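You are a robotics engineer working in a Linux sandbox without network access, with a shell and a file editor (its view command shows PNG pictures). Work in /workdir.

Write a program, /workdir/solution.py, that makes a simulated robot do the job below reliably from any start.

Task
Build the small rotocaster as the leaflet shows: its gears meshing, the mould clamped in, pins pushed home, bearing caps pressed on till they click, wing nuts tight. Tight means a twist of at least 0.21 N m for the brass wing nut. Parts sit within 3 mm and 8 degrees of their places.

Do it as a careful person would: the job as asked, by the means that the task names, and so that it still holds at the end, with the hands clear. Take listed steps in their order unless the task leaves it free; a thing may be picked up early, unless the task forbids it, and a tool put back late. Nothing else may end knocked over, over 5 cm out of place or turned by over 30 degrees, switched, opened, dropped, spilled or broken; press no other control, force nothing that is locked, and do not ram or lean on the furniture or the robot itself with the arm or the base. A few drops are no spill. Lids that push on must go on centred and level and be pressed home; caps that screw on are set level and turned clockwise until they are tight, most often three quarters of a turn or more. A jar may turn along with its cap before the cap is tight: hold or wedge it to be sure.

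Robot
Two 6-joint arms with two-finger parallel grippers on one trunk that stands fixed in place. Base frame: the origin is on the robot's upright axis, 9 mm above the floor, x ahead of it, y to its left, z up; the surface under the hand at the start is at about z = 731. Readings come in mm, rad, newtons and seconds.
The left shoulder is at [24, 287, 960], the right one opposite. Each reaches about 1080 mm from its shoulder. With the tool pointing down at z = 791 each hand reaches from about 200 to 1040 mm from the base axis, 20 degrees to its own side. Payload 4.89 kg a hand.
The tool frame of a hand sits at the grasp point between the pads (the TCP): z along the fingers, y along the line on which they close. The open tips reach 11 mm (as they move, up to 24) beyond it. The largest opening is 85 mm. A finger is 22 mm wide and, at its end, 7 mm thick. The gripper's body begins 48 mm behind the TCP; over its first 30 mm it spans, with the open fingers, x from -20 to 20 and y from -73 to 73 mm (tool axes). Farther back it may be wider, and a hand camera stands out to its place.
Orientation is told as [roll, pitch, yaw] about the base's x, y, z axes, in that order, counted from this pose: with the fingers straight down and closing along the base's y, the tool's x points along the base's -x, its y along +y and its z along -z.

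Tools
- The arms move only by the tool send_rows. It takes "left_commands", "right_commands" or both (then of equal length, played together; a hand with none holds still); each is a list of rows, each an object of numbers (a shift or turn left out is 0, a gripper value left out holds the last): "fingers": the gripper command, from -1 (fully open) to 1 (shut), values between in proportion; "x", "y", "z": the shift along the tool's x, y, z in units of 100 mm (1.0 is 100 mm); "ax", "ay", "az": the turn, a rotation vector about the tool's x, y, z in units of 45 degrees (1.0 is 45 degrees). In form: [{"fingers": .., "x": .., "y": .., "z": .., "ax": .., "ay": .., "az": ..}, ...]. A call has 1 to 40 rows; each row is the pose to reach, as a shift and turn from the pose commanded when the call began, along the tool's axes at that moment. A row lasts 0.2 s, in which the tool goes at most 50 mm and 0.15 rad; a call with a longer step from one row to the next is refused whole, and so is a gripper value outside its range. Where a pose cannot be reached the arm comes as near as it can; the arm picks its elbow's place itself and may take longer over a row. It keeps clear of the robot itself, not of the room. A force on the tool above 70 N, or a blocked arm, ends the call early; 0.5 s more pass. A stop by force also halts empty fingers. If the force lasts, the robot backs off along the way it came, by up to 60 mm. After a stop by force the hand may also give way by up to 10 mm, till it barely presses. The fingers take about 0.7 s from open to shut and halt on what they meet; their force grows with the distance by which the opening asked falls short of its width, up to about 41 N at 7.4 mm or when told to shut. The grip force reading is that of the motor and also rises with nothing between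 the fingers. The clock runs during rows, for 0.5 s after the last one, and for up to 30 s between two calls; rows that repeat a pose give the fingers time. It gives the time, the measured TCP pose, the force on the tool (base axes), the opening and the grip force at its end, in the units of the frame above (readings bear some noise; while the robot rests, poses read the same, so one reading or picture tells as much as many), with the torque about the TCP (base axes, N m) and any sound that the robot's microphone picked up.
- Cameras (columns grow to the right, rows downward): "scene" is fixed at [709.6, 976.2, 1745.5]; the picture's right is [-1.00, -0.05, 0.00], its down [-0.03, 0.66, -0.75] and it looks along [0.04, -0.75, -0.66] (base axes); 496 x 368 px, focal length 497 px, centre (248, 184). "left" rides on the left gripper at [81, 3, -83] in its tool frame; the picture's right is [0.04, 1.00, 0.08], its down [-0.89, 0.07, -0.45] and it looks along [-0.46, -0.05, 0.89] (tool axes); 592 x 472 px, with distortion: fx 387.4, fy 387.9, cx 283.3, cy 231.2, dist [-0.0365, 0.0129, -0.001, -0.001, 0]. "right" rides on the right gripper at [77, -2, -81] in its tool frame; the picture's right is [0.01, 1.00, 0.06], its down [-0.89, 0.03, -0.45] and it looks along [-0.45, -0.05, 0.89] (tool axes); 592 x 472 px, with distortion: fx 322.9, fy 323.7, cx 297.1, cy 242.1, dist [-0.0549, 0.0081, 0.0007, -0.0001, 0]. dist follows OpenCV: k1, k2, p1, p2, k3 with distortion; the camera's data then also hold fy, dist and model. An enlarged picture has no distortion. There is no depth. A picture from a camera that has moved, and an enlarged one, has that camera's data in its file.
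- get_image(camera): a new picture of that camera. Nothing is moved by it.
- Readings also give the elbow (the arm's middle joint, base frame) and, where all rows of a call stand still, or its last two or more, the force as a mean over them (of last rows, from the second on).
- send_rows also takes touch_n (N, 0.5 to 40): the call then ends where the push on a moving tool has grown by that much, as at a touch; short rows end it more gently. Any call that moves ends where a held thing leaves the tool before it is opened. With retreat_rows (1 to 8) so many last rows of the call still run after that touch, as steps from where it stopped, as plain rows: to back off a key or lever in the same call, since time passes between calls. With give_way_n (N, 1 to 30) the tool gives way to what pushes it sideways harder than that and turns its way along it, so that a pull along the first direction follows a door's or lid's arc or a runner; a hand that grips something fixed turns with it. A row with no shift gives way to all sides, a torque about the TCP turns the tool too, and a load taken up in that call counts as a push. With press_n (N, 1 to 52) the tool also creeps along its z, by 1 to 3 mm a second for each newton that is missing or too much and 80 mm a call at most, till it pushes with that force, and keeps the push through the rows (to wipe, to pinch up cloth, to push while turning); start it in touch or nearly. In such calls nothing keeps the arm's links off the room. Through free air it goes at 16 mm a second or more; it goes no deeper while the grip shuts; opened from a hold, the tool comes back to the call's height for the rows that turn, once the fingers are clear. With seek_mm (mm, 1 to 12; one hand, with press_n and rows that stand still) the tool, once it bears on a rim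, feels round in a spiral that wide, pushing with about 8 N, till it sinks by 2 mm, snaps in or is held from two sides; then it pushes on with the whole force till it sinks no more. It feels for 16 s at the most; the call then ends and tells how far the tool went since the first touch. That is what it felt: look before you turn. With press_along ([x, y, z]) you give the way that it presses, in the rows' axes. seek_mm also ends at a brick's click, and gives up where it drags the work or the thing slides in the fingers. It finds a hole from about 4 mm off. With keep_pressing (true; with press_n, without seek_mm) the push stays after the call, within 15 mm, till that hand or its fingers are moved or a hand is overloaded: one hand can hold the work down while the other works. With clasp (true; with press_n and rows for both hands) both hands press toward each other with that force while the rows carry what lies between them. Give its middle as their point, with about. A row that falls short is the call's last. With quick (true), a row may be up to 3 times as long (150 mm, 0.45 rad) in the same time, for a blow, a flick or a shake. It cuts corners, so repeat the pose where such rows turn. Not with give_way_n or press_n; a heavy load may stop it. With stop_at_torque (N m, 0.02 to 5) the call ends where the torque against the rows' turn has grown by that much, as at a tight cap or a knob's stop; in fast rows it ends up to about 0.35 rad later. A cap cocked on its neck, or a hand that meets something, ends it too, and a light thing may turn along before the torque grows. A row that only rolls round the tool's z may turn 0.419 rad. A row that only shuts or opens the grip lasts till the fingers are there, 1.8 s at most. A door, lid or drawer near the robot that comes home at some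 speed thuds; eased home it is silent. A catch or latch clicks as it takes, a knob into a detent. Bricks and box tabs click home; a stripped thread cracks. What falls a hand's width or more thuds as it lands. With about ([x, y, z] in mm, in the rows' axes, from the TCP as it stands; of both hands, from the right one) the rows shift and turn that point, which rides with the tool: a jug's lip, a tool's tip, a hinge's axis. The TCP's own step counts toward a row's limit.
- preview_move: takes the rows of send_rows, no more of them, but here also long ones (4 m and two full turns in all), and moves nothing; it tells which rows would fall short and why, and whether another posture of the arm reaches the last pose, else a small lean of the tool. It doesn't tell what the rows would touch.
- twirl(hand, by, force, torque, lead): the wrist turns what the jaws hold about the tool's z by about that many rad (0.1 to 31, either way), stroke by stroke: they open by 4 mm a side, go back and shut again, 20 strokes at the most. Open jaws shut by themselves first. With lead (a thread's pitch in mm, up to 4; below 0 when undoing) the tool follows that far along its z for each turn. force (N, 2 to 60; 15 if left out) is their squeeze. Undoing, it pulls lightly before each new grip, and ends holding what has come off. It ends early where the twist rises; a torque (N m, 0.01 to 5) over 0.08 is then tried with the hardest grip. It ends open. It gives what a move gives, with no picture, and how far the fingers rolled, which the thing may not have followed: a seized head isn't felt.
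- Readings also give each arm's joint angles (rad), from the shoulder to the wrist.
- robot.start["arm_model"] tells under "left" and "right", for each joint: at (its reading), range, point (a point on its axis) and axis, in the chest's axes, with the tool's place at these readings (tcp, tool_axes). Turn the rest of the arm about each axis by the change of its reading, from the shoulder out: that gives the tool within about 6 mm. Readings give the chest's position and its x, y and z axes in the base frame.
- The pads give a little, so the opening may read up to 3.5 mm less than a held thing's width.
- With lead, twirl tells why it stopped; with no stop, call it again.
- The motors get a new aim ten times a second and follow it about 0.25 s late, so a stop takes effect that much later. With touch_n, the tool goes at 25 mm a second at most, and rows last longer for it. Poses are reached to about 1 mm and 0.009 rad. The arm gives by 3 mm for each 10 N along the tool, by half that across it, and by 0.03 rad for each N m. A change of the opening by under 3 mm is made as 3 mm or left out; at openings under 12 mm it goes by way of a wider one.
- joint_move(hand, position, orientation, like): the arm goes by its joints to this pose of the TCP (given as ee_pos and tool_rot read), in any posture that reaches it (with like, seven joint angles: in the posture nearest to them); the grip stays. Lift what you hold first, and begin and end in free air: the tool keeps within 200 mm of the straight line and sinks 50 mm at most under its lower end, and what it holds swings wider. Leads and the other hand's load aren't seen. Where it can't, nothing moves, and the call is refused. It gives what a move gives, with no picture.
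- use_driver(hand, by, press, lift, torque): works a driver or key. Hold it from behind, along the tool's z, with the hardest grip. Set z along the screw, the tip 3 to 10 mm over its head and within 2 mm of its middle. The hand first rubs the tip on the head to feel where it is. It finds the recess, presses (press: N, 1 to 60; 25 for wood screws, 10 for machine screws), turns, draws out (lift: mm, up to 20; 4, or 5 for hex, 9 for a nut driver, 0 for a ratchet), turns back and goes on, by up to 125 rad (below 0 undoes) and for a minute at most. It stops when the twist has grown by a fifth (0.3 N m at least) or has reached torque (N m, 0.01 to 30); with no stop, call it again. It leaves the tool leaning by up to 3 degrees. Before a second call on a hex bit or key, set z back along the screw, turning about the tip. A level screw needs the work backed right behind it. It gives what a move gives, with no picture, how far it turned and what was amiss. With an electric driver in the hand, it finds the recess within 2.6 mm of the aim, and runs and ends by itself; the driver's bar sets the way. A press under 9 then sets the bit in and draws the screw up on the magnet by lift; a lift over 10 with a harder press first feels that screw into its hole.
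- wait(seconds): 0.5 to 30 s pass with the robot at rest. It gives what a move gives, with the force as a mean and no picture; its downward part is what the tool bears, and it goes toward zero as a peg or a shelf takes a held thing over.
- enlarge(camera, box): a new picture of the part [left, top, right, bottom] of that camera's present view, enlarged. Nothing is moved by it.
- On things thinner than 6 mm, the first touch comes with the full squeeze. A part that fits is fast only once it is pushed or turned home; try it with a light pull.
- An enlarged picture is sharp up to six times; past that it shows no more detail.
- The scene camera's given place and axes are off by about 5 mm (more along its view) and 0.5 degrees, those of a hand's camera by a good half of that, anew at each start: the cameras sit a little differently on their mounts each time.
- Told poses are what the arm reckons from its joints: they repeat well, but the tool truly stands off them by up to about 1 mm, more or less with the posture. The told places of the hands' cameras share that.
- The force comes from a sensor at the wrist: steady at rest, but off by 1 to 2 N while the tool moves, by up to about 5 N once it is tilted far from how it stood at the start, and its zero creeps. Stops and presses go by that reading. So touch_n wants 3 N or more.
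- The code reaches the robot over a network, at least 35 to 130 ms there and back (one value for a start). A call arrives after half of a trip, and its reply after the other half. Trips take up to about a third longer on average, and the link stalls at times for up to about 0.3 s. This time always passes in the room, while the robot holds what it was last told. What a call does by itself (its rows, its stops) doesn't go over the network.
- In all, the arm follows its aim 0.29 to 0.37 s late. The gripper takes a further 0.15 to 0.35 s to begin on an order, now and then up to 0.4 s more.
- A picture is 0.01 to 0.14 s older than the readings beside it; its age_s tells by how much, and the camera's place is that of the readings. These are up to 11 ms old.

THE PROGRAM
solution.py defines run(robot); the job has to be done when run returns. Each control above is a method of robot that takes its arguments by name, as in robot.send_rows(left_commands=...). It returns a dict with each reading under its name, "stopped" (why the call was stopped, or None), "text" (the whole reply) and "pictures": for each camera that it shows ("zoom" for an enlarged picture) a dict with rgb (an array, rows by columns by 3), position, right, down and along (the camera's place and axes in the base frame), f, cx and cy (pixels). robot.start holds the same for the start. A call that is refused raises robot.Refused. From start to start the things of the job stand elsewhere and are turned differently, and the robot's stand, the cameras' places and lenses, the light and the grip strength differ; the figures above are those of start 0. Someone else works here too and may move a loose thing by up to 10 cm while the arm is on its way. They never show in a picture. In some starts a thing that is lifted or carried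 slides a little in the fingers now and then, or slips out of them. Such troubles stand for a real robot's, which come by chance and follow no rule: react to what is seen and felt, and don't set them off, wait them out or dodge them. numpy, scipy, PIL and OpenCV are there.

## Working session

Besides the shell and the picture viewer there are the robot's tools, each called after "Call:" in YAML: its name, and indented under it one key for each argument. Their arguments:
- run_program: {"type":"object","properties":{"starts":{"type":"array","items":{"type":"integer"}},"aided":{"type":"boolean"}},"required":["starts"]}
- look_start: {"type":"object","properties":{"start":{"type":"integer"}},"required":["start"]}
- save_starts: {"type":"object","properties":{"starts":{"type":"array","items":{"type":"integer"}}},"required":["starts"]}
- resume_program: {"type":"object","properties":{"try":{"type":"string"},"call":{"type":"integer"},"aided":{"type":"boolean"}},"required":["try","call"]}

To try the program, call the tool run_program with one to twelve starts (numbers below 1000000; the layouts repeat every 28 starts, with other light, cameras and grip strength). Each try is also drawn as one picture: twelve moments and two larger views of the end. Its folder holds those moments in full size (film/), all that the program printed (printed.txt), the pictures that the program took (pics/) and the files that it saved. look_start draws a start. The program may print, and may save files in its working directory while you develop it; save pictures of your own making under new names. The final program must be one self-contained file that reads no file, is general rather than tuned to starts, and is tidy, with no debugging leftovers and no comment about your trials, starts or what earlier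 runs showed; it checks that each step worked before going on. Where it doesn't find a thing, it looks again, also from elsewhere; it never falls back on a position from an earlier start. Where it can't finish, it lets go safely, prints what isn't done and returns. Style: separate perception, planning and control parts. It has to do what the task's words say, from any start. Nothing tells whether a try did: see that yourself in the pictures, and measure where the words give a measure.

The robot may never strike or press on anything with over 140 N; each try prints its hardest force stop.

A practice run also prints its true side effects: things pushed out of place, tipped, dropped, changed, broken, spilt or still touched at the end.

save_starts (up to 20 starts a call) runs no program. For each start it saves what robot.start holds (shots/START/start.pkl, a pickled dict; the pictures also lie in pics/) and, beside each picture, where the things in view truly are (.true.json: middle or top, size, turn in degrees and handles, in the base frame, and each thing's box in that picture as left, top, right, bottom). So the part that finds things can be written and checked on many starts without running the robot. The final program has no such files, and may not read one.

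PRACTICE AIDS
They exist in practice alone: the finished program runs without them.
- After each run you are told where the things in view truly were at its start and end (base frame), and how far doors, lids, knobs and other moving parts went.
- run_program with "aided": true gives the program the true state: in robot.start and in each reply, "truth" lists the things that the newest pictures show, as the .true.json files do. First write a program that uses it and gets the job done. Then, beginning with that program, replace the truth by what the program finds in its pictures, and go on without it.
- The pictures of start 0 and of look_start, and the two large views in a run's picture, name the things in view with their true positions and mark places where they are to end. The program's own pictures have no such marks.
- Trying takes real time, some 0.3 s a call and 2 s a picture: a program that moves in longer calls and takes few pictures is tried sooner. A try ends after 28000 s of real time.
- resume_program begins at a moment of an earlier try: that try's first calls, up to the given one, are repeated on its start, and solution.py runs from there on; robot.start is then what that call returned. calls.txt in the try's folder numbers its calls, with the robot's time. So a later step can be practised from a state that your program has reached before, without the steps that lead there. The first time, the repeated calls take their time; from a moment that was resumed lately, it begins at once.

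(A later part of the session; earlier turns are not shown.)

```bash
cd /workdir; cat src/45_*.py src/46_*.py
```

```text
# ======================================================================================================================
# Perception: colours, finding the parts and mapping the table
# ======================================================================================================================

# Each material's tints lie about a line in (red less green, green less blue): its ends, its width, and the least
# and most lightness against the table's.
TINTS = {
    "pine": ((0.04, 0.12), (0.14, 0.31), 0.085, -0.7, 9), "beech": ((0.2, 0.26), (0.36, 0.42), 0.125, -1, 9),
    "steel": ((0, -0.02), (0, 0.05), 0.08, -0.5, 9), "white": ((0, 0), (0.02, 0.05), 0.08, -0.3, 9),
    "black": ((-0.04, -0.17), (0, 0.02), 0.09, -9, 0.05), "brass": ((0.08, 0.42), (0.38, 0.9), 0.16, -9, 9),
    "orange": ((0.52, 0.47), (0.76, 1), 0.18, -9, 9), "yellow": ((0.14, 0.55), (0.28, 0.95), 0.14, -0.7, 9),
    "red": ((0.7, 0), (1.5, 0.03), 0.25, -9, 9), "blue": ((-0.27, -0.35), (-0.42, -0.75), 0.2, -9, 9),
}
LEVEL_DOUBT = (10, 10, 0.02, 1e-5, 1e-5, 0.3)


def tints(colours):
    lightness = colours.mean(-1) + 3
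    red, green, blue = np.moveaxis(colours, -1, 0) / lightness
    return np.stack([red - green, green - blue, np.log(lightness)], -1)


def learn_colours(camera, views):
    """Takes white from the lightest pixels and the table's colour from the greenish ones."""
    colours = np.concatenate([view.pyramid[2].reshape(-1, 3) for view in views if view.camera is camera])
    colours = colours[colours.max(1) < 250]
    white = np.median(colours[colours.min(1) >= np.percentile(colours.min(1), 97)], 0)
    camera.white = white / white.mean()
    seen = tints(colours / camera.white)
    greenness = seen[:, 1] - 3 * seen[:, 0]
    camera.table = np.median(seen[greenness > np.percentile(greenness, 60)], 0)


def likeness(colours, camera, material):
    """How well colours go with a material, from 0 to 1."""
    seen = tints(colours / camera.white)
    table = (0.7 * camera.table[:2], 1.3 * camera.table[:2], 0.07, -9, 9)
    start, end, width, darkest, lightest = TINTS.get(material, table)
    offset, line = seen[..., :2] - np.float32(start), np.float32(end) - np.float32(start)
    offset -= np.clip(offset @ line / (line @ line), 0, 1)[..., None] * line
    lightness = seen[..., 2] - camera.table[2]
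    misfit = dot(offset, offset) / width ** 2 + ((lightness - np.clip(lightness, darkest, lightest)) / 0.25) ** 2
    return 1 / (1 + misfit ** 2)


def likeness_image(view, material):
    if material not in view.likenesses:
        view.likenesses[material] = np.uint8(255 * likeness(view.pyramid[0], view.camera, material))
    return view.likenesses[material].astype(np.float32) / 255


def face_likenesses(part, views, parts, only=None):
    """For each material of the part that is in view, how well its faces show it, and a weight."""
    points, normals, materials = part.shape.faces
    points, normals = apply(part.pose, points + 0.3 * normals), normals @ part.pose[:3, :3].T
    values = {material: [] for material in set(materials)}
    for view in views:
        seen = (dot(normals, unit(view.eye - points)) > 0.3) & ((materials == only) | (only is None))
        seen[seen] = view.sees(points[seen], {part, *parts})
        colours = sample(view.pyramid[0], view.project(points[seen]))
        for material in set(materials[seen]):
            values[material].extend(likeness(colours[materials[seen] == material], view.camera, material))
    return np.array([(np.mean(group), np.sqrt(len(group))) for group in values.values() if group]).reshape(-1, 2).T


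def colour_match(part, views, parts):
    likenesses, weights = face_likenesses(part, views, parts)
    return likenesses @ weights / (weights.sum() + 1e-9)


def colour_evidence(part, views, parts, only=None):
    likenesses, weights = face_likenesses(part, views, parts, only)
    return (likenesses - 0.35) @ weights


def open_pixels(view, parts):
    """A mask of the pixels that show neither the robot nor one of the parts."""
    mask = np.ones(view.rgb.shape[:2], np.float32)
    corners = Boxes.join([view.screens] + [part.boxes for part in parts]).corners
    ahead = apply(inverse(view.frame), corners)[..., 2] > 15
    for pixels, keep in zip(view.project(corners), ahead):
        if keep.sum() > 3:
            cv2.fillConvexPoly(mask, cv2.convexHull(np.int32(pixels[keep].round())), 0)
    return cv2.erode(mask, np.ones((5, 5)))


@dataclass
class Grid:
    """Square cells over a level area; rows run along x and columns along y."""
    low: np.ndarray
    high: np.ndarray
    cell: float

    @property
    def size(self):
        return tuple(int(n) for n in (self.high - self.low) / self.cell)

    def position(self, index):
        return self.low + self.cell * np.asarray(index, float)

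    def index(self, points):
        return np.int32(np.round((points[..., :2] - self.low) / self.cell))

    def warp(self, view, image, height):
        """The image as it falls on the grid at a height."""
        optics = np.array([[view.focal, 0, view.middle[0]], [0, view.focal, view.middle[1]], [0, 0, 1]])
        plane = np.array([[0, self.cell, self.low[0]], [self.cell, 0, self.low[1]], [0, 0, height], [0, 0, 1]])
        mapping = optics @ inverse(view.frame)[:3] @ plane
        warped = cv2.warpPerspective(image, mapping, self.size[::-1], flags=cv2.INTER_LINEAR | cv2.WARP_INVERSE_MAP)
        rows, columns = np.ogrid[:self.size[0], :self.size[1]]
        return warped * (mapping[2, 0] * columns + mapping[2, 1] * rows + mapping[2, 2] > 0)


def laid_down(part, rotation, position):
    """The part turned as given, with its middle over a position and its lowest point at that height."""
    frame = pose(position - rotation @ part.shape.centre, rotation)
    return part.at(shifted(frame, (position[2] + part.at(frame).boxes.reach(-Z)) * Z))


def stencil(part, cell):
    """The height of the part's broadest top, and a kernel that favours its cut there and an empty rim around it."""
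    points, normals, materials = part.shape.faces
    tops = (normals @ part.pose[2, :3] > 0.9) & (materials == part.shape.material)
    height = np.median(apply(part.pose, points[tops if tops.mean() > 0.03 else slice(None)])[:, 2]) - 1.5
    rim = int(np.clip(part.shape.radius / 5, 6, 14) / cell) + 1
    steps = np.arange(-int(part.shape.radius / cell) - rim, int(part.shape.radius / cell) + rim + 1) * cell
    plane = np.stack(np.meshgrid(steps, steps, [height], indexing="ij"), -1).reshape(-1, 3)
    inside = np.float32(part.shape.contains(apply(inverse(part.pose), plane), part.shape.material))
    inside = inside.reshape(len(steps), -1)
    around = cv2.dilate(inside, cv2.getStructuringElement(cv2.MORPH_ELLIPSE, (2 * rim + 1,) * 2)) - inside
    return height, inside / inside.sum() - 0.8 * around / around.sum()


def agreed(grid, height, masks, image_of):
    """For each cell at a height, how well all views that see it agree on a likeness."""
    count = sum(grid.warp(view, mask, height) for view, mask in masks.items())
    total = sum(grid.warp(view, mask * np.log1p(np.clip(8 * image_of(view) - 0.7, 0, 5)), height)
                for view, mask in masks.items())
    return np.expm1((total + 0.08) / (count + 0.1)) / 5


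def likely_places(blank, floor, area, masks):
    """Yields the best places for a part that stands upright, by where its foot and top may be."""
    grid = Grid(*area, max(1.5, 0.75 * blank.kind.spacing))
    height, kernel = stencil(laid_down(blank, np.eye(3), floor * Z), grid.cell)
    shown = agreed(grid, height, masks, lambda view: likeness_image(view, blank.shape.material))
    if height > floor + 30:
        shown = np.minimum(shown, agreed(grid, floor + 3, masks, lambda view: 1 - likeness_image(view, "table")))
    best, best_yaw = np.zeros((2, *grid.size), np.float32)
    for yaw in np.arange(0, 360, 4 if blank.shape.radius > 55 else 10):
        spin = cv2.getRotationMatrix2D((len(kernel) // 2,) * 2, float(yaw), 1)
        scores = cv2.filter2D(shown, -1, cv2.warpAffine(kernel, spin, kernel.shape), borderType=cv2.BORDER_CONSTANT)
        best_yaw[scores > best] = yaw * DEG
        best = np.maximum(best, scores)
    for _ in range(3 + 3 * blank.kind.count):
        peak = np.unravel_index(best.argmax(), best.shape)
        if best[peak] > 0.2:
            yield laid_down(blank, turn(best_yaw[peak] * Z), np.r_[grid.position(peak), floor])
        cv2.circle(best, (int(peak[1]), int(peak[0])), int(max(15, blank.shape.radius / 3) / grid.cell), 0, -1)


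def quarter_turns(part):
    """The part turned about the upright line through the middle of its main material."""
    points, _, materials = part.shape.faces
    middle = apply(part.pose, points[materials == part.shape.material].mean(0))
    return [part.at(nudged(part.pose, np.r_[0, 0, 0, k * np.pi / 2 * Z], middle)) for k in range(4)]


def facing(views, part, most=8):
    """The nearest of the views that show the part."""
    showing = [view for view in views if view.sees(np.r_[part.corners, part.centre[None]], []).mean() > 0.3]
    return sorted(showing, key=lambda view: norm(view.eye - part.centre) / view.focal)[:most]


def plug_checked(part, views, known):
    """The mould with its plug at the end that shows one; any other part as it is."""
    ways = [part] + [part.at(part.pose @ pose(rotation=HALF_TURN))] * (part.name == "mould")
    return max(ways, key=lambda way: len(ways) > 1 and colour_evidence(way, views, known, only="black"))


def fitted(part, views, known, scale_doubt=1e-9):
    """A copy of the part, fitted to the views on the level, with the quality of that fit: (quality, part)."""
    part = part.at(part.pose)
    guess = Guess([part], LEVEL_DOUBT)
    fit([guess], views, known, np.geomspace(np.clip(part.shape.radius / 14, 4, 14), 1.2, 6), scale_doubt=scale_doubt)
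    part = plug_checked(part, views, known)
    return guess.agreement * colour_match(part, views, known), part


def fitted_nearby(part, views, known, scale_doubt=1e-9):
    """Fits the part from where it is and, while that leaves doubt, from places round about."""
    quality, part = fitted(part, views, known, scale_doubt)
    last = 0.03
    while last + 0.05 < quality < 0.6:
        last = quality
        steps = [np.r_[mm * axis, 0, 0, 0] for axis in part.pose[:3, :3].T if abs(axis[2]) < 0.5 for mm in (9, -9)]
        steps += [np.r_[0, 0, 0, side * 0.25 * Z] for side in (-1, 0, 1)]
        quality, part = max((fitted(part.at(nudged(part.pose, step, part.centre)), views, known, scale_doubt)
                             for step in steps), key=lambda entry: entry[0])
    return quality, part


def best_fit(part, views, known, scale_doubt=1e-9):
    """Fits the part from its best quarter turn."""
    views = facing(views, part)
    part = max(quarter_turns(part), key=lambda turned: colour_evidence(turned, views, known))
    return fitted_nearby(part, views, known, scale_doubt)


def guesses_in_hand(part, tool):
    """Yields guesses, with how far to look for their edges, for a part that may have slid between the fingers."""
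    slides = sorted(itertools.product((0, -9, 9), (0, 9, -6, 18), (0, -0.25, 0.25, -0.5, 0.5)),
                    key=lambda slide: norm(np.multiply(slide, (1, 0.7, 30))))
    small = [(0, 0, 0), *(side * row for row in np.diag([2.5, 2.5, 0.06]) for side in SIDES)]
    for count, (across, along, angle) in enumerate(small + slides):
        step = np.r_[tool[:3, :3] @ (across, 0, along), angle * tool[:3, 1]]
        guess = Guess([part.at(nudged(part.pose, step, apply(tool, 15 * Z)))], (6, 1, 6, 0.02, 0.2, 0.02), tool[:3, :3])
        yield guess, 2 if count < len(small) else np.clip(part.shape.radius / 6, 3, 10)


def guesses_in_seat(part, seat, host):
    """Yields guesses, with how far to look for their edges, for a part that has been left in its seat."""
    doubt = (0.3, 0.3, 3, 0.005, 0.005, 0.3) if seat.name == "wing nut" else (2, 2, 2, 0.1, 0.1, 0.1)
    homes = sorted(seat.poses(part, host), key=lambda home: norm(difference(home, part.pose)[3:]))
    for short, home in itertools.product(np.arange(0, seat.depth + 2, 3), homes[:6 if seat.name == "wing nut" else 1]):
        for span in (2, 4, 7):
            yield Guess([part.at(shifted(home, -short * seat.direction(host)))], doubt), span


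def best_guess(guesses, views, known, floor):
    """Fits guesses for one part in turn till one is good enough, and gives the best one's pose."""
    best = (-1, None)
    for count, (guess, span) in enumerate(guesses):
        fit([guess], views, known, np.geomspace(span, 0.8, 9), floor)
        quality = guess.agreement * (0.5 + 0.5 * colour_match(guess.parts[0], views, known))
        best = max(best, (quality, guess.parts[0].pose), key=lambda entry: entry[0])
        if count > 6 and best[0] > 0.8 - count / 150:
            break
    return best[1]


def find_standing(blank, count, floor, table, views, known, scale_doubt=1e-9):
    """What may be so many parts like the blank that stand upright on the table, as (quality, part), best first."""
    masks = {view: open_pixels(view, known) for view in views}
    places = likely_places(blank, floor, (table.grid.low, table.grid.high), masks)
    found = []
    for part in [part for part in places if table.holds(part.centre)][:8]:
        sure = [other for quality, other in found if quality > 0.6]
        if len(sure) < count and all(part.boxes.gap(other.boxes) > 0 for other in sure):
            found.append(best_fit(part, views, known + sure, scale_doubt))
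    return sorted(found, key=lambda entry: -entry[0])


class TableMap:
    """Where the table is bare, and boxes around whatever else stands on it besides the parts."""

    def __init__(self, area, floor, views, parts):
        self.grid = Grid(*area, 5.0)
        bare = np.max([self.grid.warp(view, likeness_image(view, "table"), floor) for view in views], 0) > 0.5
        seen = np.max([self.grid.warp(view, open_pixels(view, parts), floor) for view in views], 0) > 0.5
        _, labels, stats, _ = cv2.connectedComponentsWithStats(
            cv2.morphologyEx(np.uint8(bare), cv2.MORPH_OPEN, np.ones((5, 5))))
        outline = cv2.convexHull(cv2.findNonZero(np.uint8(labels == 1 + stats[1:, cv2.CC_STAT_AREA].argmax())))
        self.top = cv2.fillConvexPoly(np.zeros(bare.shape, np.uint8), outline, 1)
        strange = cv2.morphologyEx(np.uint8(self.top & seen & ~bare & ~self.covered(parts, 30)), cv2.MORPH_OPEN,
                                   np.ones((5, 5)))
        self.room = cv2.distanceTransform(self.top & ~strange, cv2.DIST_L2, 3) * self.grid.cell
        self.strangers = list(self._boxes_around(strange, floor))

    def covered(self, parts, margin):
        mask = np.zeros(self.grid.size, np.uint8)
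        for part in parts:
            cv2.fillConvexPoly(mask, cv2.convexHull(self.grid.index(part.corners)[:, ::-1].copy()), 1)
        return cv2.distanceTransform(1 - mask, cv2.DIST_L2, 3) <= margin / self.grid.cell

    def _boxes_around(self, mask, floor, strip=8):
        for column in range(0, mask.shape[1], strip):
            for left, top, width, height, _ in cv2.connectedComponentsWithStats(mask[:, column:column + strip])[2][1:]:
                low = self.grid.position((top - 0.5, column + left - 0.5))
                high = low + self.grid.cell * np.array([height, width])
                yield box((low[0], high[0]), (low[1], high[1]), (floor, floor + min(320, 1.5 * (high[0] - low[0]))))

    def _cells(self, points):
        return tuple(np.moveaxis(np.clip(self.grid.index(points), 0, np.subtract(self.grid.size, 1)), -1, 0))

    def holds(self, point):
        return bool(self.top[self._cells(point)])

    def spread_places(self):
        """Places that, looked at in turn, show all of the table that is within reach."""
        places = [np.array([x, y]) for x in (700.0, 950.0) for y in range(-750, 751, 250)]
        return sorted(filter(self.holds, places), key=lambda place: abs(place[1]))

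    def room_at(self, points):
        """The least distance of the points from the table's edge and from strange things."""
        return self.room[self._cells(points)].min(-1)
# ======================================================================================================================
# Perception: finding a part that has fallen, however it lies
# ======================================================================================================================

DIRECTIONS = 8
MATERIALS = list(TINTS)
CUBE_TURNS = Rotation.create_group("O").as_matrix()


class Clues:
    """What a view shows that the known things don't explain: patches of colour, and edges of each direction."""

    def __init__(self, view, world):
        self.view = view
        self.depth, labels = self._render(world)
        self.colours = np.float32([self._news(labels, material) for material in MATERIALS])
        self.distances = self._edge_distances(world)
        self.usual_distances = np.array([cv2.blur(image, (31, 31)) for image in self.distances])

    def _render(self, world):
        """For each pixel, the depth and the number of the thing that is known to be there."""
        view, groups = self.view, [self.view.screens, *(part.boxes for part in world.parts)]
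        boxes, numbers = Boxes.join(groups), np.repeat(2 + np.arange(len(groups)), [len(g.radii) for g in groups])
        pixels = np.stack(np.meshgrid(*(np.arange(1, count, 3) for count in view.size)), -1)
        hits = []
        for rays in np.array_split(view.rays(pixels.reshape(-1, 2)), 60):
            near, far, _, _ = boxes.crossings(view.eye, view.eye + rays, 1.5)
            near = np.where((near < far) & (near > 0), near, np.inf)
            ground = view.eye + rays * (world.floor - view.eye[2]) / np.minimum(rays[:, 2:], -0.01)
            labels = np.where(near.min(1) < np.inf, numbers[near.argmin(1)], world.table.room_at(ground[:, None]) > 0)
            hits.append(np.c_[near.min(1), labels])
        hits = np.float32(np.concatenate(hits)).reshape(pixels.shape)
        depth, labels = cv2.split(cv2.resize(hits, view.size.tolist(), interpolation=cv2.INTER_NEAREST_EXACT))
        return np.pad(depth[1:-1, 1:-1], 1), labels.astype(int)

    def _news(self, labels, material):
        """How much each pixel speaks for a new thing of the material; little where a known thing looks alike."""
        image = likeness_image(self.view, material)
        usual = np.bincount(labels.ravel(), image.ravel() > 0.4) / (np.bincount(labels.ravel()) + 1)
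        return np.minimum(2.5 * image - 0.8, np.maximum(1 - 1.5 * usual, 0.15)[labels])

    def _edge_distances(self, world):
        """For each direction and pixel, how far the nearest unexplained edge is."""
        view = self.view
        edges = cv2.Canny(np.uint8(view.pyramid[0]), 18, 40, L2gradient=True)
        for part in world.parts:
            points, tangents = visible_edges(view, part, world.parts, world.floor - 10)
            ends = np.stack([points + side * 0.6 * part.shape.spacing * tangents for side in SIDES], 1)
            cv2.polylines(edges, list(np.int32(view.project(apply(part.pose, ends)).round())), False, 0, 3)
        across, down = (cv2.Sobel(view.pyramid[0], -1, *order) for order in ((1, 0), (0, 1)))
        doubled = np.arctan2(-2 * dot(across, down), dot(down, down) - dot(across, across))
        others = [(edges == 0) | (np.cos(doubled - 2 * np.pi * k / DIRECTIONS) < 0.75) for k in range(DIRECTIONS)]
        return np.array([cv2.distanceTransform(np.uint8(mask), cv2.DIST_L2, 3).clip(0, 99) for mask in others])

    def _cells(self, local):
        """The rows and columns of points (3, ...) in the camera's axes, and whether they are in open view."""
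        pixels = local[:2] * (self.view.focal / np.maximum(local[2], 1))
        column, row = (np.clip(pixels[k] + float(self.view.middle[k] + 0.5), 0, int(self.view.size[k]) - 1).astype(int)
                       for k in range(2))
        return row, column, (local[2] > 50) & (local[2] < self.depth[row, column] + 4)

    def promise(self, points, material):
        """How well points could lie on a new thing of the material."""
        row, column, seen = self._cells(apply(inverse(self.view.frame), points).T)
        colour = self.colours[MATERIALS.index(material)].clip(0) * (1 + 3 * (self.distances.min(0) < 3))
        return np.where(seen, colour[row, column], 0.05)

    def support(self, frames, faces, edges, slack):
        """How much the view speaks for a shape at each of many poses, with its edges off by some mm at the most."""
        frames = np.float32(inverse(self.view.frame) @ frames)
        rows, sight = frames[:, :3].transpose(1, 0, 2), -unit(dot(frames[:, :3, :3].mT, frames[:, None, :3, 3]))

        points, normals, materials = faces
        row, column, seen = self._cells(rows[..., :3] @ points.T + rows[..., 3:])
        by_colour = np.mean(seen * np.maximum(sight @ normals.T, 0) * self.colours[materials, row, column], 1)

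        points, first, second = np.split(edges, 3, axis=1)
        local, along = rows[..., :3] @ points.T + rows[..., 3:], rows[..., :3] @ cross(first, second).T
        row, column, seen = self._cells(local)
        seen &= np.maximum(sight @ first.T, sight @ second.T) > 0
        angles = np.arctan2(*(along[k] * local[2] - along[2] * local[k] for k in (1, 0)))
        cell = np.rint(angles * (DIRECTIONS / np.pi)).astype(int) % DIRECTIONS, row, column
        reach = np.minimum(float(slack * self.view.focal) / np.maximum(local[2], 1), self.usual_distances[cell]) + 1.5
        return 4 * by_colour + 2 * np.mean(seen * np.maximum(0.75 - self.distances[cell] / reach, -0.25), 1)


def random_poses(shape, clues, area, floor, count=60000):
    """Poses at which the shape touches promising spots; half of them are level in one way or another."""
    spots = np.c_[DICE.uniform(*area, (10 ** 6, 2)), floor + 230 * DICE.random(10 ** 6) ** 1.5]
    promise = np.prod([clue.promise(spots, shape.material) for clue in clues], 0) + 1e-12
    frames = np.tile(np.eye(4), (count, 1, 1))
    frames[:, :3, :3] = Rotation.random(count, DICE).as_matrix()
    frames[::2, :3, :3] = turns(DICE.uniform(0, np.pi, (count // 2, 1)) * Z) @ DICE.choice(CUBE_TURNS, count // 2)
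    touches = DICE.choice(shape.faces[0][shape.faces[2] == shape.material], (count, 1))
    frames[:, :3, 3] = DICE.choice(spots, count, p=promise / promise.sum()) - dot(frames[:, :3, :3], touches)
    return frames


def likely_poses(shape, clues, area, floor):
    """Poses of any attitude that the clues speak for, the best first: drawn at random, then bettered step by step."""
    points, normals, materials = shape.faces
    numbers, middle = np.array([MATERIALS.index(material) for material in materials]), points.mean(0)

    def support(frames, samples, slack):
        frames[:, 2, 3] = np.maximum(frames[:, 2, 3], floor - (frames[:, 2, :3] @ shape.edges[::5, :3].T).min(1))
        face, edge = (np.linspace(0, len(rows) - 1, samples).astype(int) for rows in (points, shape.edges))
        faces, edges = (np.float32(points[face]), np.float32(normals[face]), numbers[face]), shape.edges[edge, :9]
        return np.concatenate([sum(clue.support(some, faces, np.float32(edges), slack) for clue in clues)
                               for some in np.array_split(frames, len(frames) // 1000 + 1)])

    def varied(frames, rotations, shifts):
        changes = np.tile(np.eye(4), (*rotations.shape[:-2], 1, 1))
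        changes[..., :3, :3], changes[..., :3, 3] = rotations, middle - rotations @ middle + shifts
        return frames[:, None] @ changes

    def bettered(frames):
        scores = support(frames, 32, shape.radius / 6)
        for count, spread in zip(np.geomspace(400, 24, 14).astype(int), np.geomspace(0.25, 0.025, 14)):
            steps = DICE.normal(0, spread, (count, 30, 6)) * np.linspace(0, 1, 30)[:, None]
            frames = frames[np.argsort(-scores)[:count]]
            trials = varied(frames, turns(steps[..., 3:]), shape.radius * steps[..., :3] / 2)
            scores = support(trials.reshape(-1, 4, 4), 80, shape.radius * spread / 1.5).reshape(count, -1)
            frames, scores = trials[np.arange(count), scores.argmax(1)], scores.max(1)
        return frames[np.argsort(-scores)]

    first = bettered(random_poses(shape, clues, area, floor))
    return np.r_[bettered(varied(first, CUBE_TURNS, 0).reshape(-1, 4, 4)), first]


def fitted_freely(part, views, known, floor):
    """A copy of the part, fitted to the views in all six ways: (quality of the fit, edges in view, part)."""
    part = part.at(part.pose)
    guess = Guess([part], (8, 8, 8, 0.2, 0.2, 0.2))
    fit([guess], views, known, np.geomspace(np.clip(part.shape.radius / 12, 3, 10), 1.2, 9), floor)
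    part = plug_checked(part, views, known)
    return guess.agreement * colour_match(part, views, known), guess.sought / len(part.shape.edges), part


def best_free_fit(part, frames, views, known, floor):
    """The best fit from among the poses, and from all quarter turns of the best: (quality, edges in view, part)."""
    middle = part.shape.faces[0].mean(0)
    for _ in range(2):
        best = max((fitted_freely(part.at(frame), views, known, floor) for frame in frames),
                   key=lambda entry: entry[0] * entry[1] ** 0.25)
        frames = [best[2].pose @ pose(middle - rotation @ middle, rotation) for rotation in CUBE_TURNS]
    return best
```

```bash
cd /workdir; cat src/48_*.py src/50_*.py
```

```text
# ======================================================================================================================
# Perception: what is known of the table and the parts on it
# ======================================================================================================================

WORK_AREA = (np.array([430.0, -1000]), np.array([1350.0, 1000]))
LEAST_QUALITY = 0.35


class World:
    """The table and the parts.

    The machine is the base and the parts that have been built into their seats. The site is where it is to stand.
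    Lost parts are kept as they were last known.
    """

    def __init__(self, cameras, views):
        heights = []
        for camera in cameras:
            learn_colours(camera, views)
            specks, colours = calibrate(camera, views)
            heights.extend(specks[likeness(colours, camera, "table") > 0.5, 2])
        self.floor = np.percentile(heights, 22)
        self.table = TableMap(WORK_AREA, self.floor, views, [])
        bases = [entry for scale in (0.95, 1.03) for entry in find_standing(
            Part("base", scale, np.eye(4)), 1, self.floor, self.table, views, [], scale_doubt=0.02)]
        quality, base = max(bases, key=lambda entry: entry[0], default=(0, None))
        if quality < LEAST_QUALITY / 2:
            raise Setback("the base wasn't seen")
        base.pose = max(base.same_poses(base.pose), key=lambda frame: frame[1, 0])
        self.base, self.site, self.parts, self.built = base, base.pose, [base], {}
        self.moved, self.lost = [], []
        self.add_standing(views)
        guesses = [Guess([part], (5, 5, 3, 1e-5, 1e-5, 0.1)) for part in self.parts]
        fit(guesses, views, self.parts, (3, 2, 2, 1.5, 1.2, 1), scale_doubt=0.01,
            cameras={camera: (2, 2, 2, 0.004, 0.004, 0.004) for camera in cameras})
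        self.floor = np.median([-part.boxes.reach(-Z) for part in self.parts])
        self.add_standing(views)
        self.table = TableMap(WORK_AREA, self.floor, views, self.parts)

    @property
    def scale(self):
        return self.base.scale

    @property
    def machine(self):
        return [self.base, *self.built.values()]

    def loose(self, name=None):
        return [part for part in self.parts if part not in self.machine and name in (None, part.name)]

    def besides(self, *parts):
        return [part for part in self.parts if part not in parts]

    def missing(self):
        """The names of the parts whose places aren't known, once for each."""
        names = [part.name for part in self.parts]
        return [name for name, kind in KIT.items() for _ in range(kind.count - names.count(name))]

    def host(self, seat):
        """The part of the machine that bears the seat; of two alike, the one that was built on in the same turn."""
        hosts = [self.built.get(other) for other in SEATS if other.name == seat.host] or [self.base]
        return hosts[[other for other in SEATS if other.name == seat.name].index(seat) % len(hosts)]

    def has_gone_in(self, part):
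        return any(seat.name == part.name and self.host(seat) and seat.guides(part, self.host(seat)) for seat in SEATS)

    def obstacles(self, without=(), with_table=True):
        level = self.floor if with_table else self.floor - 100
        return Boxes.join([Boxes.of([box((300, 1500), 2400, (level - 100, level)), *self.table.strangers])]
                          + [part.boxes for part in self.besides(*without)])

    def has_room_for(self, part):
        """Whether the part is over the table and doesn't reach into a known one."""
        points = apply(part.pose, part.shape.faces[0] - 1.5 * part.shape.faces[1])
        inside = [other.shape.contains(apply(inverse(other.pose), points)) for other in self.parts]
        return self.table.holds(part.centre) and np.any([*inside, points[:, 2] < self.floor - 2], 0).mean() < 0.08

    def forget(self, part):
        self.parts.remove(part)
        self.built = {seat: other for seat, other in self.built.items() if other is not part}
        self.lost.insert(0, part)

    def add_standing(self, views):
        """Adds those of the missing parts that stand upright on the table."""
        for name in dict.fromkeys(self.missing()):
            blank, count = Part(name, self.scale, np.eye(4)), self.missing().count(name)
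            for quality, part in find_standing(blank, count, self.floor, self.table, views, self.parts):
                if quality > LEAST_QUALITY and self.has_room_for(part) and name in self.missing():
                    self.parts.append(part)

    def spot(self, name, views, place):
        """What looks most like a missing part round a place, in any attitude, or None."""
        blank, area = Part(name, self.scale, np.eye(4)), (place[:2] - 260, place[:2] + 260)
        frames = likely_poses(blank.shape, [Clues(view, self) for view in views], area, self.floor)
        frames = [frame for frame in frames if self.table.holds(blank.at(frame).centre)] or frames
        quality, shown, part = best_free_fit(blank, frames, views, self.parts, self.floor)
        trace("spot", name, quality, shown, part.centre, views, [part])
        return part if quality > 0.8 * LEAST_QUALITY else None

    def add_stray(self, part, views):
        """Adds a spotted part if close views bear it out."""
        quality, shown, part = best_free_fit(part, [part.pose], views, self.parts, self.floor)
        trace("stray", part.name, quality, shown, part.centre - self.floor * Z, part.pose[2, :3], self.has_room_for(part), views, [part])
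        if quality > 1.2 * LEAST_QUALITY and self.has_room_for(part):
            last = next((lost for lost in self.lost if lost.name == part.name), part.at(np.eye(4)))
            part.pose = last.nearest_pose(part.lookalike_poses(part.pose))
            self.parts.append(part)

    def straighten(self):
        """Takes out of the machine's measured poses what the play in its seats can't account for."""
        offsets = {seat: seat.offset(self.built[seat], self.host(seat)).clip(np.negative(seat.play), seat.play)
                   for seat in SEATS if seat in self.built and self.host(seat)}
        yaw = np.arctan2(self.base.pose[1, 0], self.base.pose[0, 0])
        self.base.pose = pose(np.r_[self.base.pose[:2, 3], self.floor], turn(yaw * Z))
        for seat, off in offsets.items():
            self.built[seat].pose = seat.frame(self.host(seat)) @ pose(off[:3], turn(off[3:]))

    def locate_machine(self, views):
        """Fits the machine as a whole, trying ever farther from where it was."""
        steps = sorted(itertools.product(*[range(-100, 101, 25)] * 2, *[[0]] * 3, (0, -0.2, 0.2)),
                       key=lambda step: norm(np.multiply(step, (1, 1, 0, 0, 0, 300))))
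        self.straighten()
        best = None
        for count, step in enumerate(steps[:120]):
            guess = Guess([part.at(nudged(part.pose, np.array(step), self.base.centre)) for part in self.machine],
                          LEVEL_DOUBT)
            fit([guess], views, self.loose() + guess.parts, (16, 11, 7, 4, 2.5, 1.5), self.floor)
            best = guess if not best or guess.matched > 1.1 * best.matched else best
            if best.agreement > 0.55 - count / 500 or best.sought < 150:
                break
        trace("machine", count, best.agreement, best.sought, difference(best.parts[0].pose, self.base.pose))
        if best.agreement > LEAST_QUALITY and best.sought >= 150:
            for part, seen in zip(self.machine, best.parts):
                part.pose = seen.pose

    def review(self, views):
        """Checks the known parts that the views show well: follows those that have moved, forgets those gone."""
        self.locate_machine(views)
        for part in self.besides(self.base):
            quality, shown, seen = fitted_freely(part, views, self.besides(part), self.floor)
            moved = norm(seen.corners - part.corners).mean()
            trace("review", part.name, quality, shown, moved)
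            if shown > 0.5 and quality < 0.6 * LEAST_QUALITY:
                self.forget(part)
            elif shown > 0.8 and quality > 1.5 * LEAST_QUALITY and moved > 3:
                part.pose = seen.pose
        self.built = {seat: part for seat, part in self.built.items()
                      if not self.host(seat) or seat.holds(part, self.host(seat), 1.5)}

    def confirm(self, part, view):
        """Fits a part that hasn't been tipped to a close view, and forgets it if that doesn't show it."""
        if part is self.base:
            return self.locate_machine([view])
        quality, seen = fitted_nearby(part, [view], self.besides(part))
        trace("confirm", part.name, quality, [view], [seen])
        if quality < LEAST_QUALITY:
            self.forget(part)
            raise Setback(f"the {part.name} isn't where it was")
        part.pose = seen.pose

    def measure(self, part, guesses, own, other):
        """Fits the machine and a part at it to both hands' views, and tells whether both were seen well.

        The arms differ a little on where things are, so the other hand's camera may shift for this once.
        """
        views, other.camera = [own, other], replace(other.camera)
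        cameras = {other.camera: (1, 1, 1, 0.002, 0.002, 0.002)}
        self.straighten()
        before = {known: known.pose for known in self.parts}
        machine = Guess(self.machine, (3, 3, 1, 0.003, 0.003, 0.02))
        fit([machine], views, self.parts, (8, 6, 4, 3, 2, 1.5), self.floor, cameras)
        part.pose = best_guess(guesses, views, self.besides(part), self.floor)
        guesses = [Guess([part], (1, 1, 1, 0.02, 0.02, 0.02))]
        guesses += [Guess([known], (0.5, 0.5, 0.5, 0.005, 0.005, 0.005)) for known in self.machine]
        fit(guesses, views, self.parts, (1.5, 1.5, 1.2, 1, 0.8, 0.6), self.floor, cameras)
        trace("measure", round(100 * machine.agreement), *[f"{g.parts[0].name[0]}{g.agreement * 100:.0f}" for g in guesses if g.sought > 20 or g is guesses[0]], views, [part, *self.machine])
        if guesses[0].agreement > 0.45 and machine.agreement > 0.35:
            return True
        for known, frame in before.items():
            known.pose = frame
        return False
# ======================================================================================================================
# Planning: ways for the arms, and places to look from
# ======================================================================================================================

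ROW_SHIFT, ROW_TURN = 45.0, 0.135
MARGIN = 18.0


def glide(model, start, goal):
    """Poses, one to a row, along which the tool's place, its pointing and the last joint all change evenly."""
    ends = np.array([np.r_[tool[:3, 3], tool[:3, 2], model.roll(tool)] for tool in (start, goal)])
    count = int(norm(goal[:3, 3] - start[:3, 3]) / ROW_SHIFT) + 1
    while True:
        poses = [model.tool(state[:3], unit(state[3:6]), state[6]) for state in np.linspace(*ends, count + 1)]
        widest = max(norm(difference(a, b)[3:]) for a, b in itertools.pairwise(poses))
        if widest < ROW_TURN or count > 150:
            return poses[1:]
        count = int(count * widest / ROW_TURN) + 1


def within_reach(model, tool):
    """The pose, drawn in toward the arm's root as far as it takes to reach it."""
    pointing, roll, inward = tool[:3, 2], model.roll(tool), unit((model.root - tool[:3, 3]) * (1, 1, 0))
    for _ in range(20):
        if model.slack(tool) < 8:
            tool = model.tool(tool[:3, 3] + 12 * inward, pointing, roll)
    return tool


def backed_off(tool, distance):
    return tool @ pose(-distance * Z)


def strain(model, tools):
    """How awkward poses are for an arm: by their lean, the stretch and the roll; endless where out of reach."""
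    lean = np.arccos(np.clip(-tools[..., 2, 2], -1, 1))
    return (lean / 0.7) ** 2 + np.maximum(0, 50 - model.slack(tools)) / 45 + (model.roll(tools) / 4.5) ** 2 + np.where(
        model.slack(tools) < 0, np.inf, 0)


class Surroundings:
    """What one arm has to keep clear of."""

    def __init__(self, world, arm):
        other = arm.other.body()
        self.arm, self.table = arm, world.table
        self.boxes = Boxes.join([world.obstacles([arm.held]), replace(other, radii=other.radii + 20)])

    def gap(self, tool, width=None):
        """The room about the arm and its load at a pose; below zero also where the pose is out of bounds."""
        arm = self.arm
        loads = [arm.held.at(tool @ arm.hold)] if arm.held else []
        if arm.model.slack(tool) < -2 or tool[0, 3] < 330 or not all(self.table.holds(load.centre) for load in loads):
            return -np.inf
        return Boxes.join([arm.body(tool, width), *(load.boxes for load in loads)]).gap(self.boxes, MARGIN)

    def way_out(self, width):
        """Poses that lead the arm from where it stands to where it is free, with as little ado as will do."""
        start = self.arm.aim
        ways = [distance * unit(way) for distance in (0, 25, 50, 90)
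                for way in (Z, -start[:3, 2], Z - X, Z + X, Z + Y, Z - Y)]
        way = next((way for way in ways if self.gap(shifted(start, way), width) > 0), ways[0])
        return [shifted(start, share * way) for share in np.linspace(0, 1, int(norm(way) / 10) + 1)]

    def route(self, goal, width=None, roundabout=True):
        """Poses, one to a row, that lead the arm to the goal and ease it in there, or None."""
        model, (*way_out, start) = self.arm.model, self.way_out(width)
        ends = [(tool[:3, 3], self.gap(tool, width)) for tool in (start, goal)]
        if ends[1][1] < 0.5:
            return None

        def is_clear(tool):
            needed = [max(gap, 0) - 1 + 0.12 * max(0, norm(tool[:3, 3] - end) - 40) for end, gap in ends]
            return self.gap(tool, width) >= min(margin, *needed)

        for count, stops in enumerate(itertools.islice(self._detours(start, goal), 150 if roundabout else 9)):
            margin = np.interp(count, (40, 120), (MARGIN, 4))
            poses = [tool for a, b in itertools.pairwise([start, *stops, goal]) for tool in glide(model, a, b)]
            if all(map(is_clear, poses)) and all(is_clear(between(a, b, share)) for share in (1 / 3, 2 / 3)
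                                                 for a, b in itertools.pairwise([start, *poses])):
                poses = [*way_out, start, *poses]
                return poses[1:-1] + [between(poses[-2], goal, share) for share in (0.55, 0.85, 1)]
        return None

    def _detours(self, start, goal):
        """Yields lists of poses to go by: none, ever higher ones, ones to the arm's own side, then random ones."""
        model, level = self.arm.model, max(start[2, 3], goal[2, 3])

        def over(outs, rise, spread=0):
            ups = [shifted(tool, np.r_[DICE.normal(0, spread, 2), max(0, level + rise - tool[2, 3])]) for tool in outs]
            stops = [outs[0], *(within_reach(model, tool) for tool in ups), outs[1]]
            return [tool for tool in stops if min(norm(difference(tool, end)) for end in (start, goal)) > 1]

        yield []
        for rise, back in itertools.product((0, 50, 110, 180, 260), (0, 70)):
            yield over([backed_off(tool, back) for tool in (start, goal)], rise)
        for first, last, rise in itertools.product((200, 400, 0), (0, 250), (0, 90, 200)):
            yield over([shifted(start, first * model.side * Y), shifted(goal, last * model.side * Y)], rise)
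        while True:
            outs = [shifted(tool, DICE.choice([0, 30, 100]) * DICE.normal((-0.5, model.side, 1), 1))
                    for tool in (start, goal)]
            yield over(outs, DICE.uniform(30, 250), DICE.choice([15, 80]))


def parking_pose(arm, floor):
    return tool_down((470, 560 * arm.model.side, floor + 330))


def edge_information(part, eye, focus, screens):
    """What the part's edges near a point tell an eye about its shift and turn there, as a 6 x 6 matrix."""
    points, tangents, outward = part.shape.outline(apply(inverse(part.pose), eye))
    points, tangents = apply(part.pose, points + outward), tangents @ part.pose[:3, :3].T
    seen = np.nonzero(norm(points - focus) < norm(points - focus).min() + 65)[0]
    step = len(seen) // 100 + 1
    seen = seen[::step]
    for screen in screens:
        seen = seen[~screen.blocks(eye, points[seen])]
    normals = unit(cross(points[seen] - eye, tangents[seen]))
    slopes = np.c_[normals, cross(points[seen] - focus, normals) / min(part.shape.radius, 60)]
    return step * slopes.T @ slopes


def measuring_worth(world, arm, parts, focus):
    """A measure of how much an eye adds to the arm's own view of the parts about a point."""
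    screens = [arm.body(), *world.parts]
    known = [edge_information(part, arm.eye, focus, screens) / 4 + np.eye(6) for part in parts]
    return lambda eye: np.log(norm(cross(unit(eye - focus), unit(arm.eye - focus))) + 0.01) - sum(
        np.log(np.trace(np.linalg.inv(edge_information(part, eye, focus, screens) + information)))
        for part, information in zip(parts, known))


def searching_worth(world, focus, spread, eyes):
    """A measure of how much an eye adds to the earlier ones' views of the surroundings of a point."""
    spots = focus + spread * np.array([(x, y, 0) for x in np.linspace(-1, 1, 7) for y in np.linspace(-1, 1, 7)])

    def shown(eye):
        return ~np.any([part.blocks(eye, spots) for part in world.parts], 0)

    weights = 1 / (1 + np.sum([shown(eye) for eye in eyes], 0))
    return lambda eye: np.log(np.sum(weights * shown(eye)) * unit(eye - focus)[2] ** 0.5 + 0.1) + 1.5 * np.log(
        min([norm(cross(unit(eye - focus), unit(other - focus))) for other in eyes] + [0.7]) + 0.01)


def viewing_poses(world, arm, focus, distance, worth):
    """Yields poses from which the arm's camera faces a point, those first that are worth most and soon reached."""
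    bearings = [(a * DEG, e * DEG) for a in range(0, 360, 20) for e in (15, 30, 48, 70)]
    outward = np.array([(np.cos(a) * np.cos(e), np.sin(a) * np.cos(e), np.sin(e)) for a, e in bearings])
    spins = np.array([turn(k * np.pi / 6 * Z) @ turn(0.25 * Y) for k in range(12)])
    tools = np.tile(np.eye(4), (len(outward), 2, len(spins), 1, 1))
    tools[..., :3, :3] = frame_along(-outward)[:, None, None] @ spins
    distances = np.array([distance, distance + 110])[:, None]
    tools[..., :3, 3] = focus + distances[..., None] * outward[:, None, None] - tools[..., :3, :3] @ arm.mount[:3, 3]
    turning = norm(tools[..., :3, 2] - arm.aim[:3, 2]) + np.abs(arm.model.roll(tools) - arm.model.roll(arm.aim))
    effort = (np.maximum(norm(tools[..., :3, 3] - arm.aim[:3, 3]) / ROW_SHIFT, turning / ROW_TURN) / 60
              + (distances - distance) / 400 + arm.dislike(tools) / 3)
    effort[arm.model.slack(tools) < 10] = np.inf
    for k in np.nonzero(np.isfinite(effort).any((1, 2)))[0]:
        effort[k] -= worth(focus + distance * outward[k])
    surroundings = Surroundings(world, arm)
    for k in np.argsort(effort, axis=None)[:np.isfinite(effort).sum()]:
        if surroundings.gap(tools.reshape(-1, 4, 4)[k]) >= MARGIN:
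            yield tools.reshape(-1, 4, 4)[k]
```

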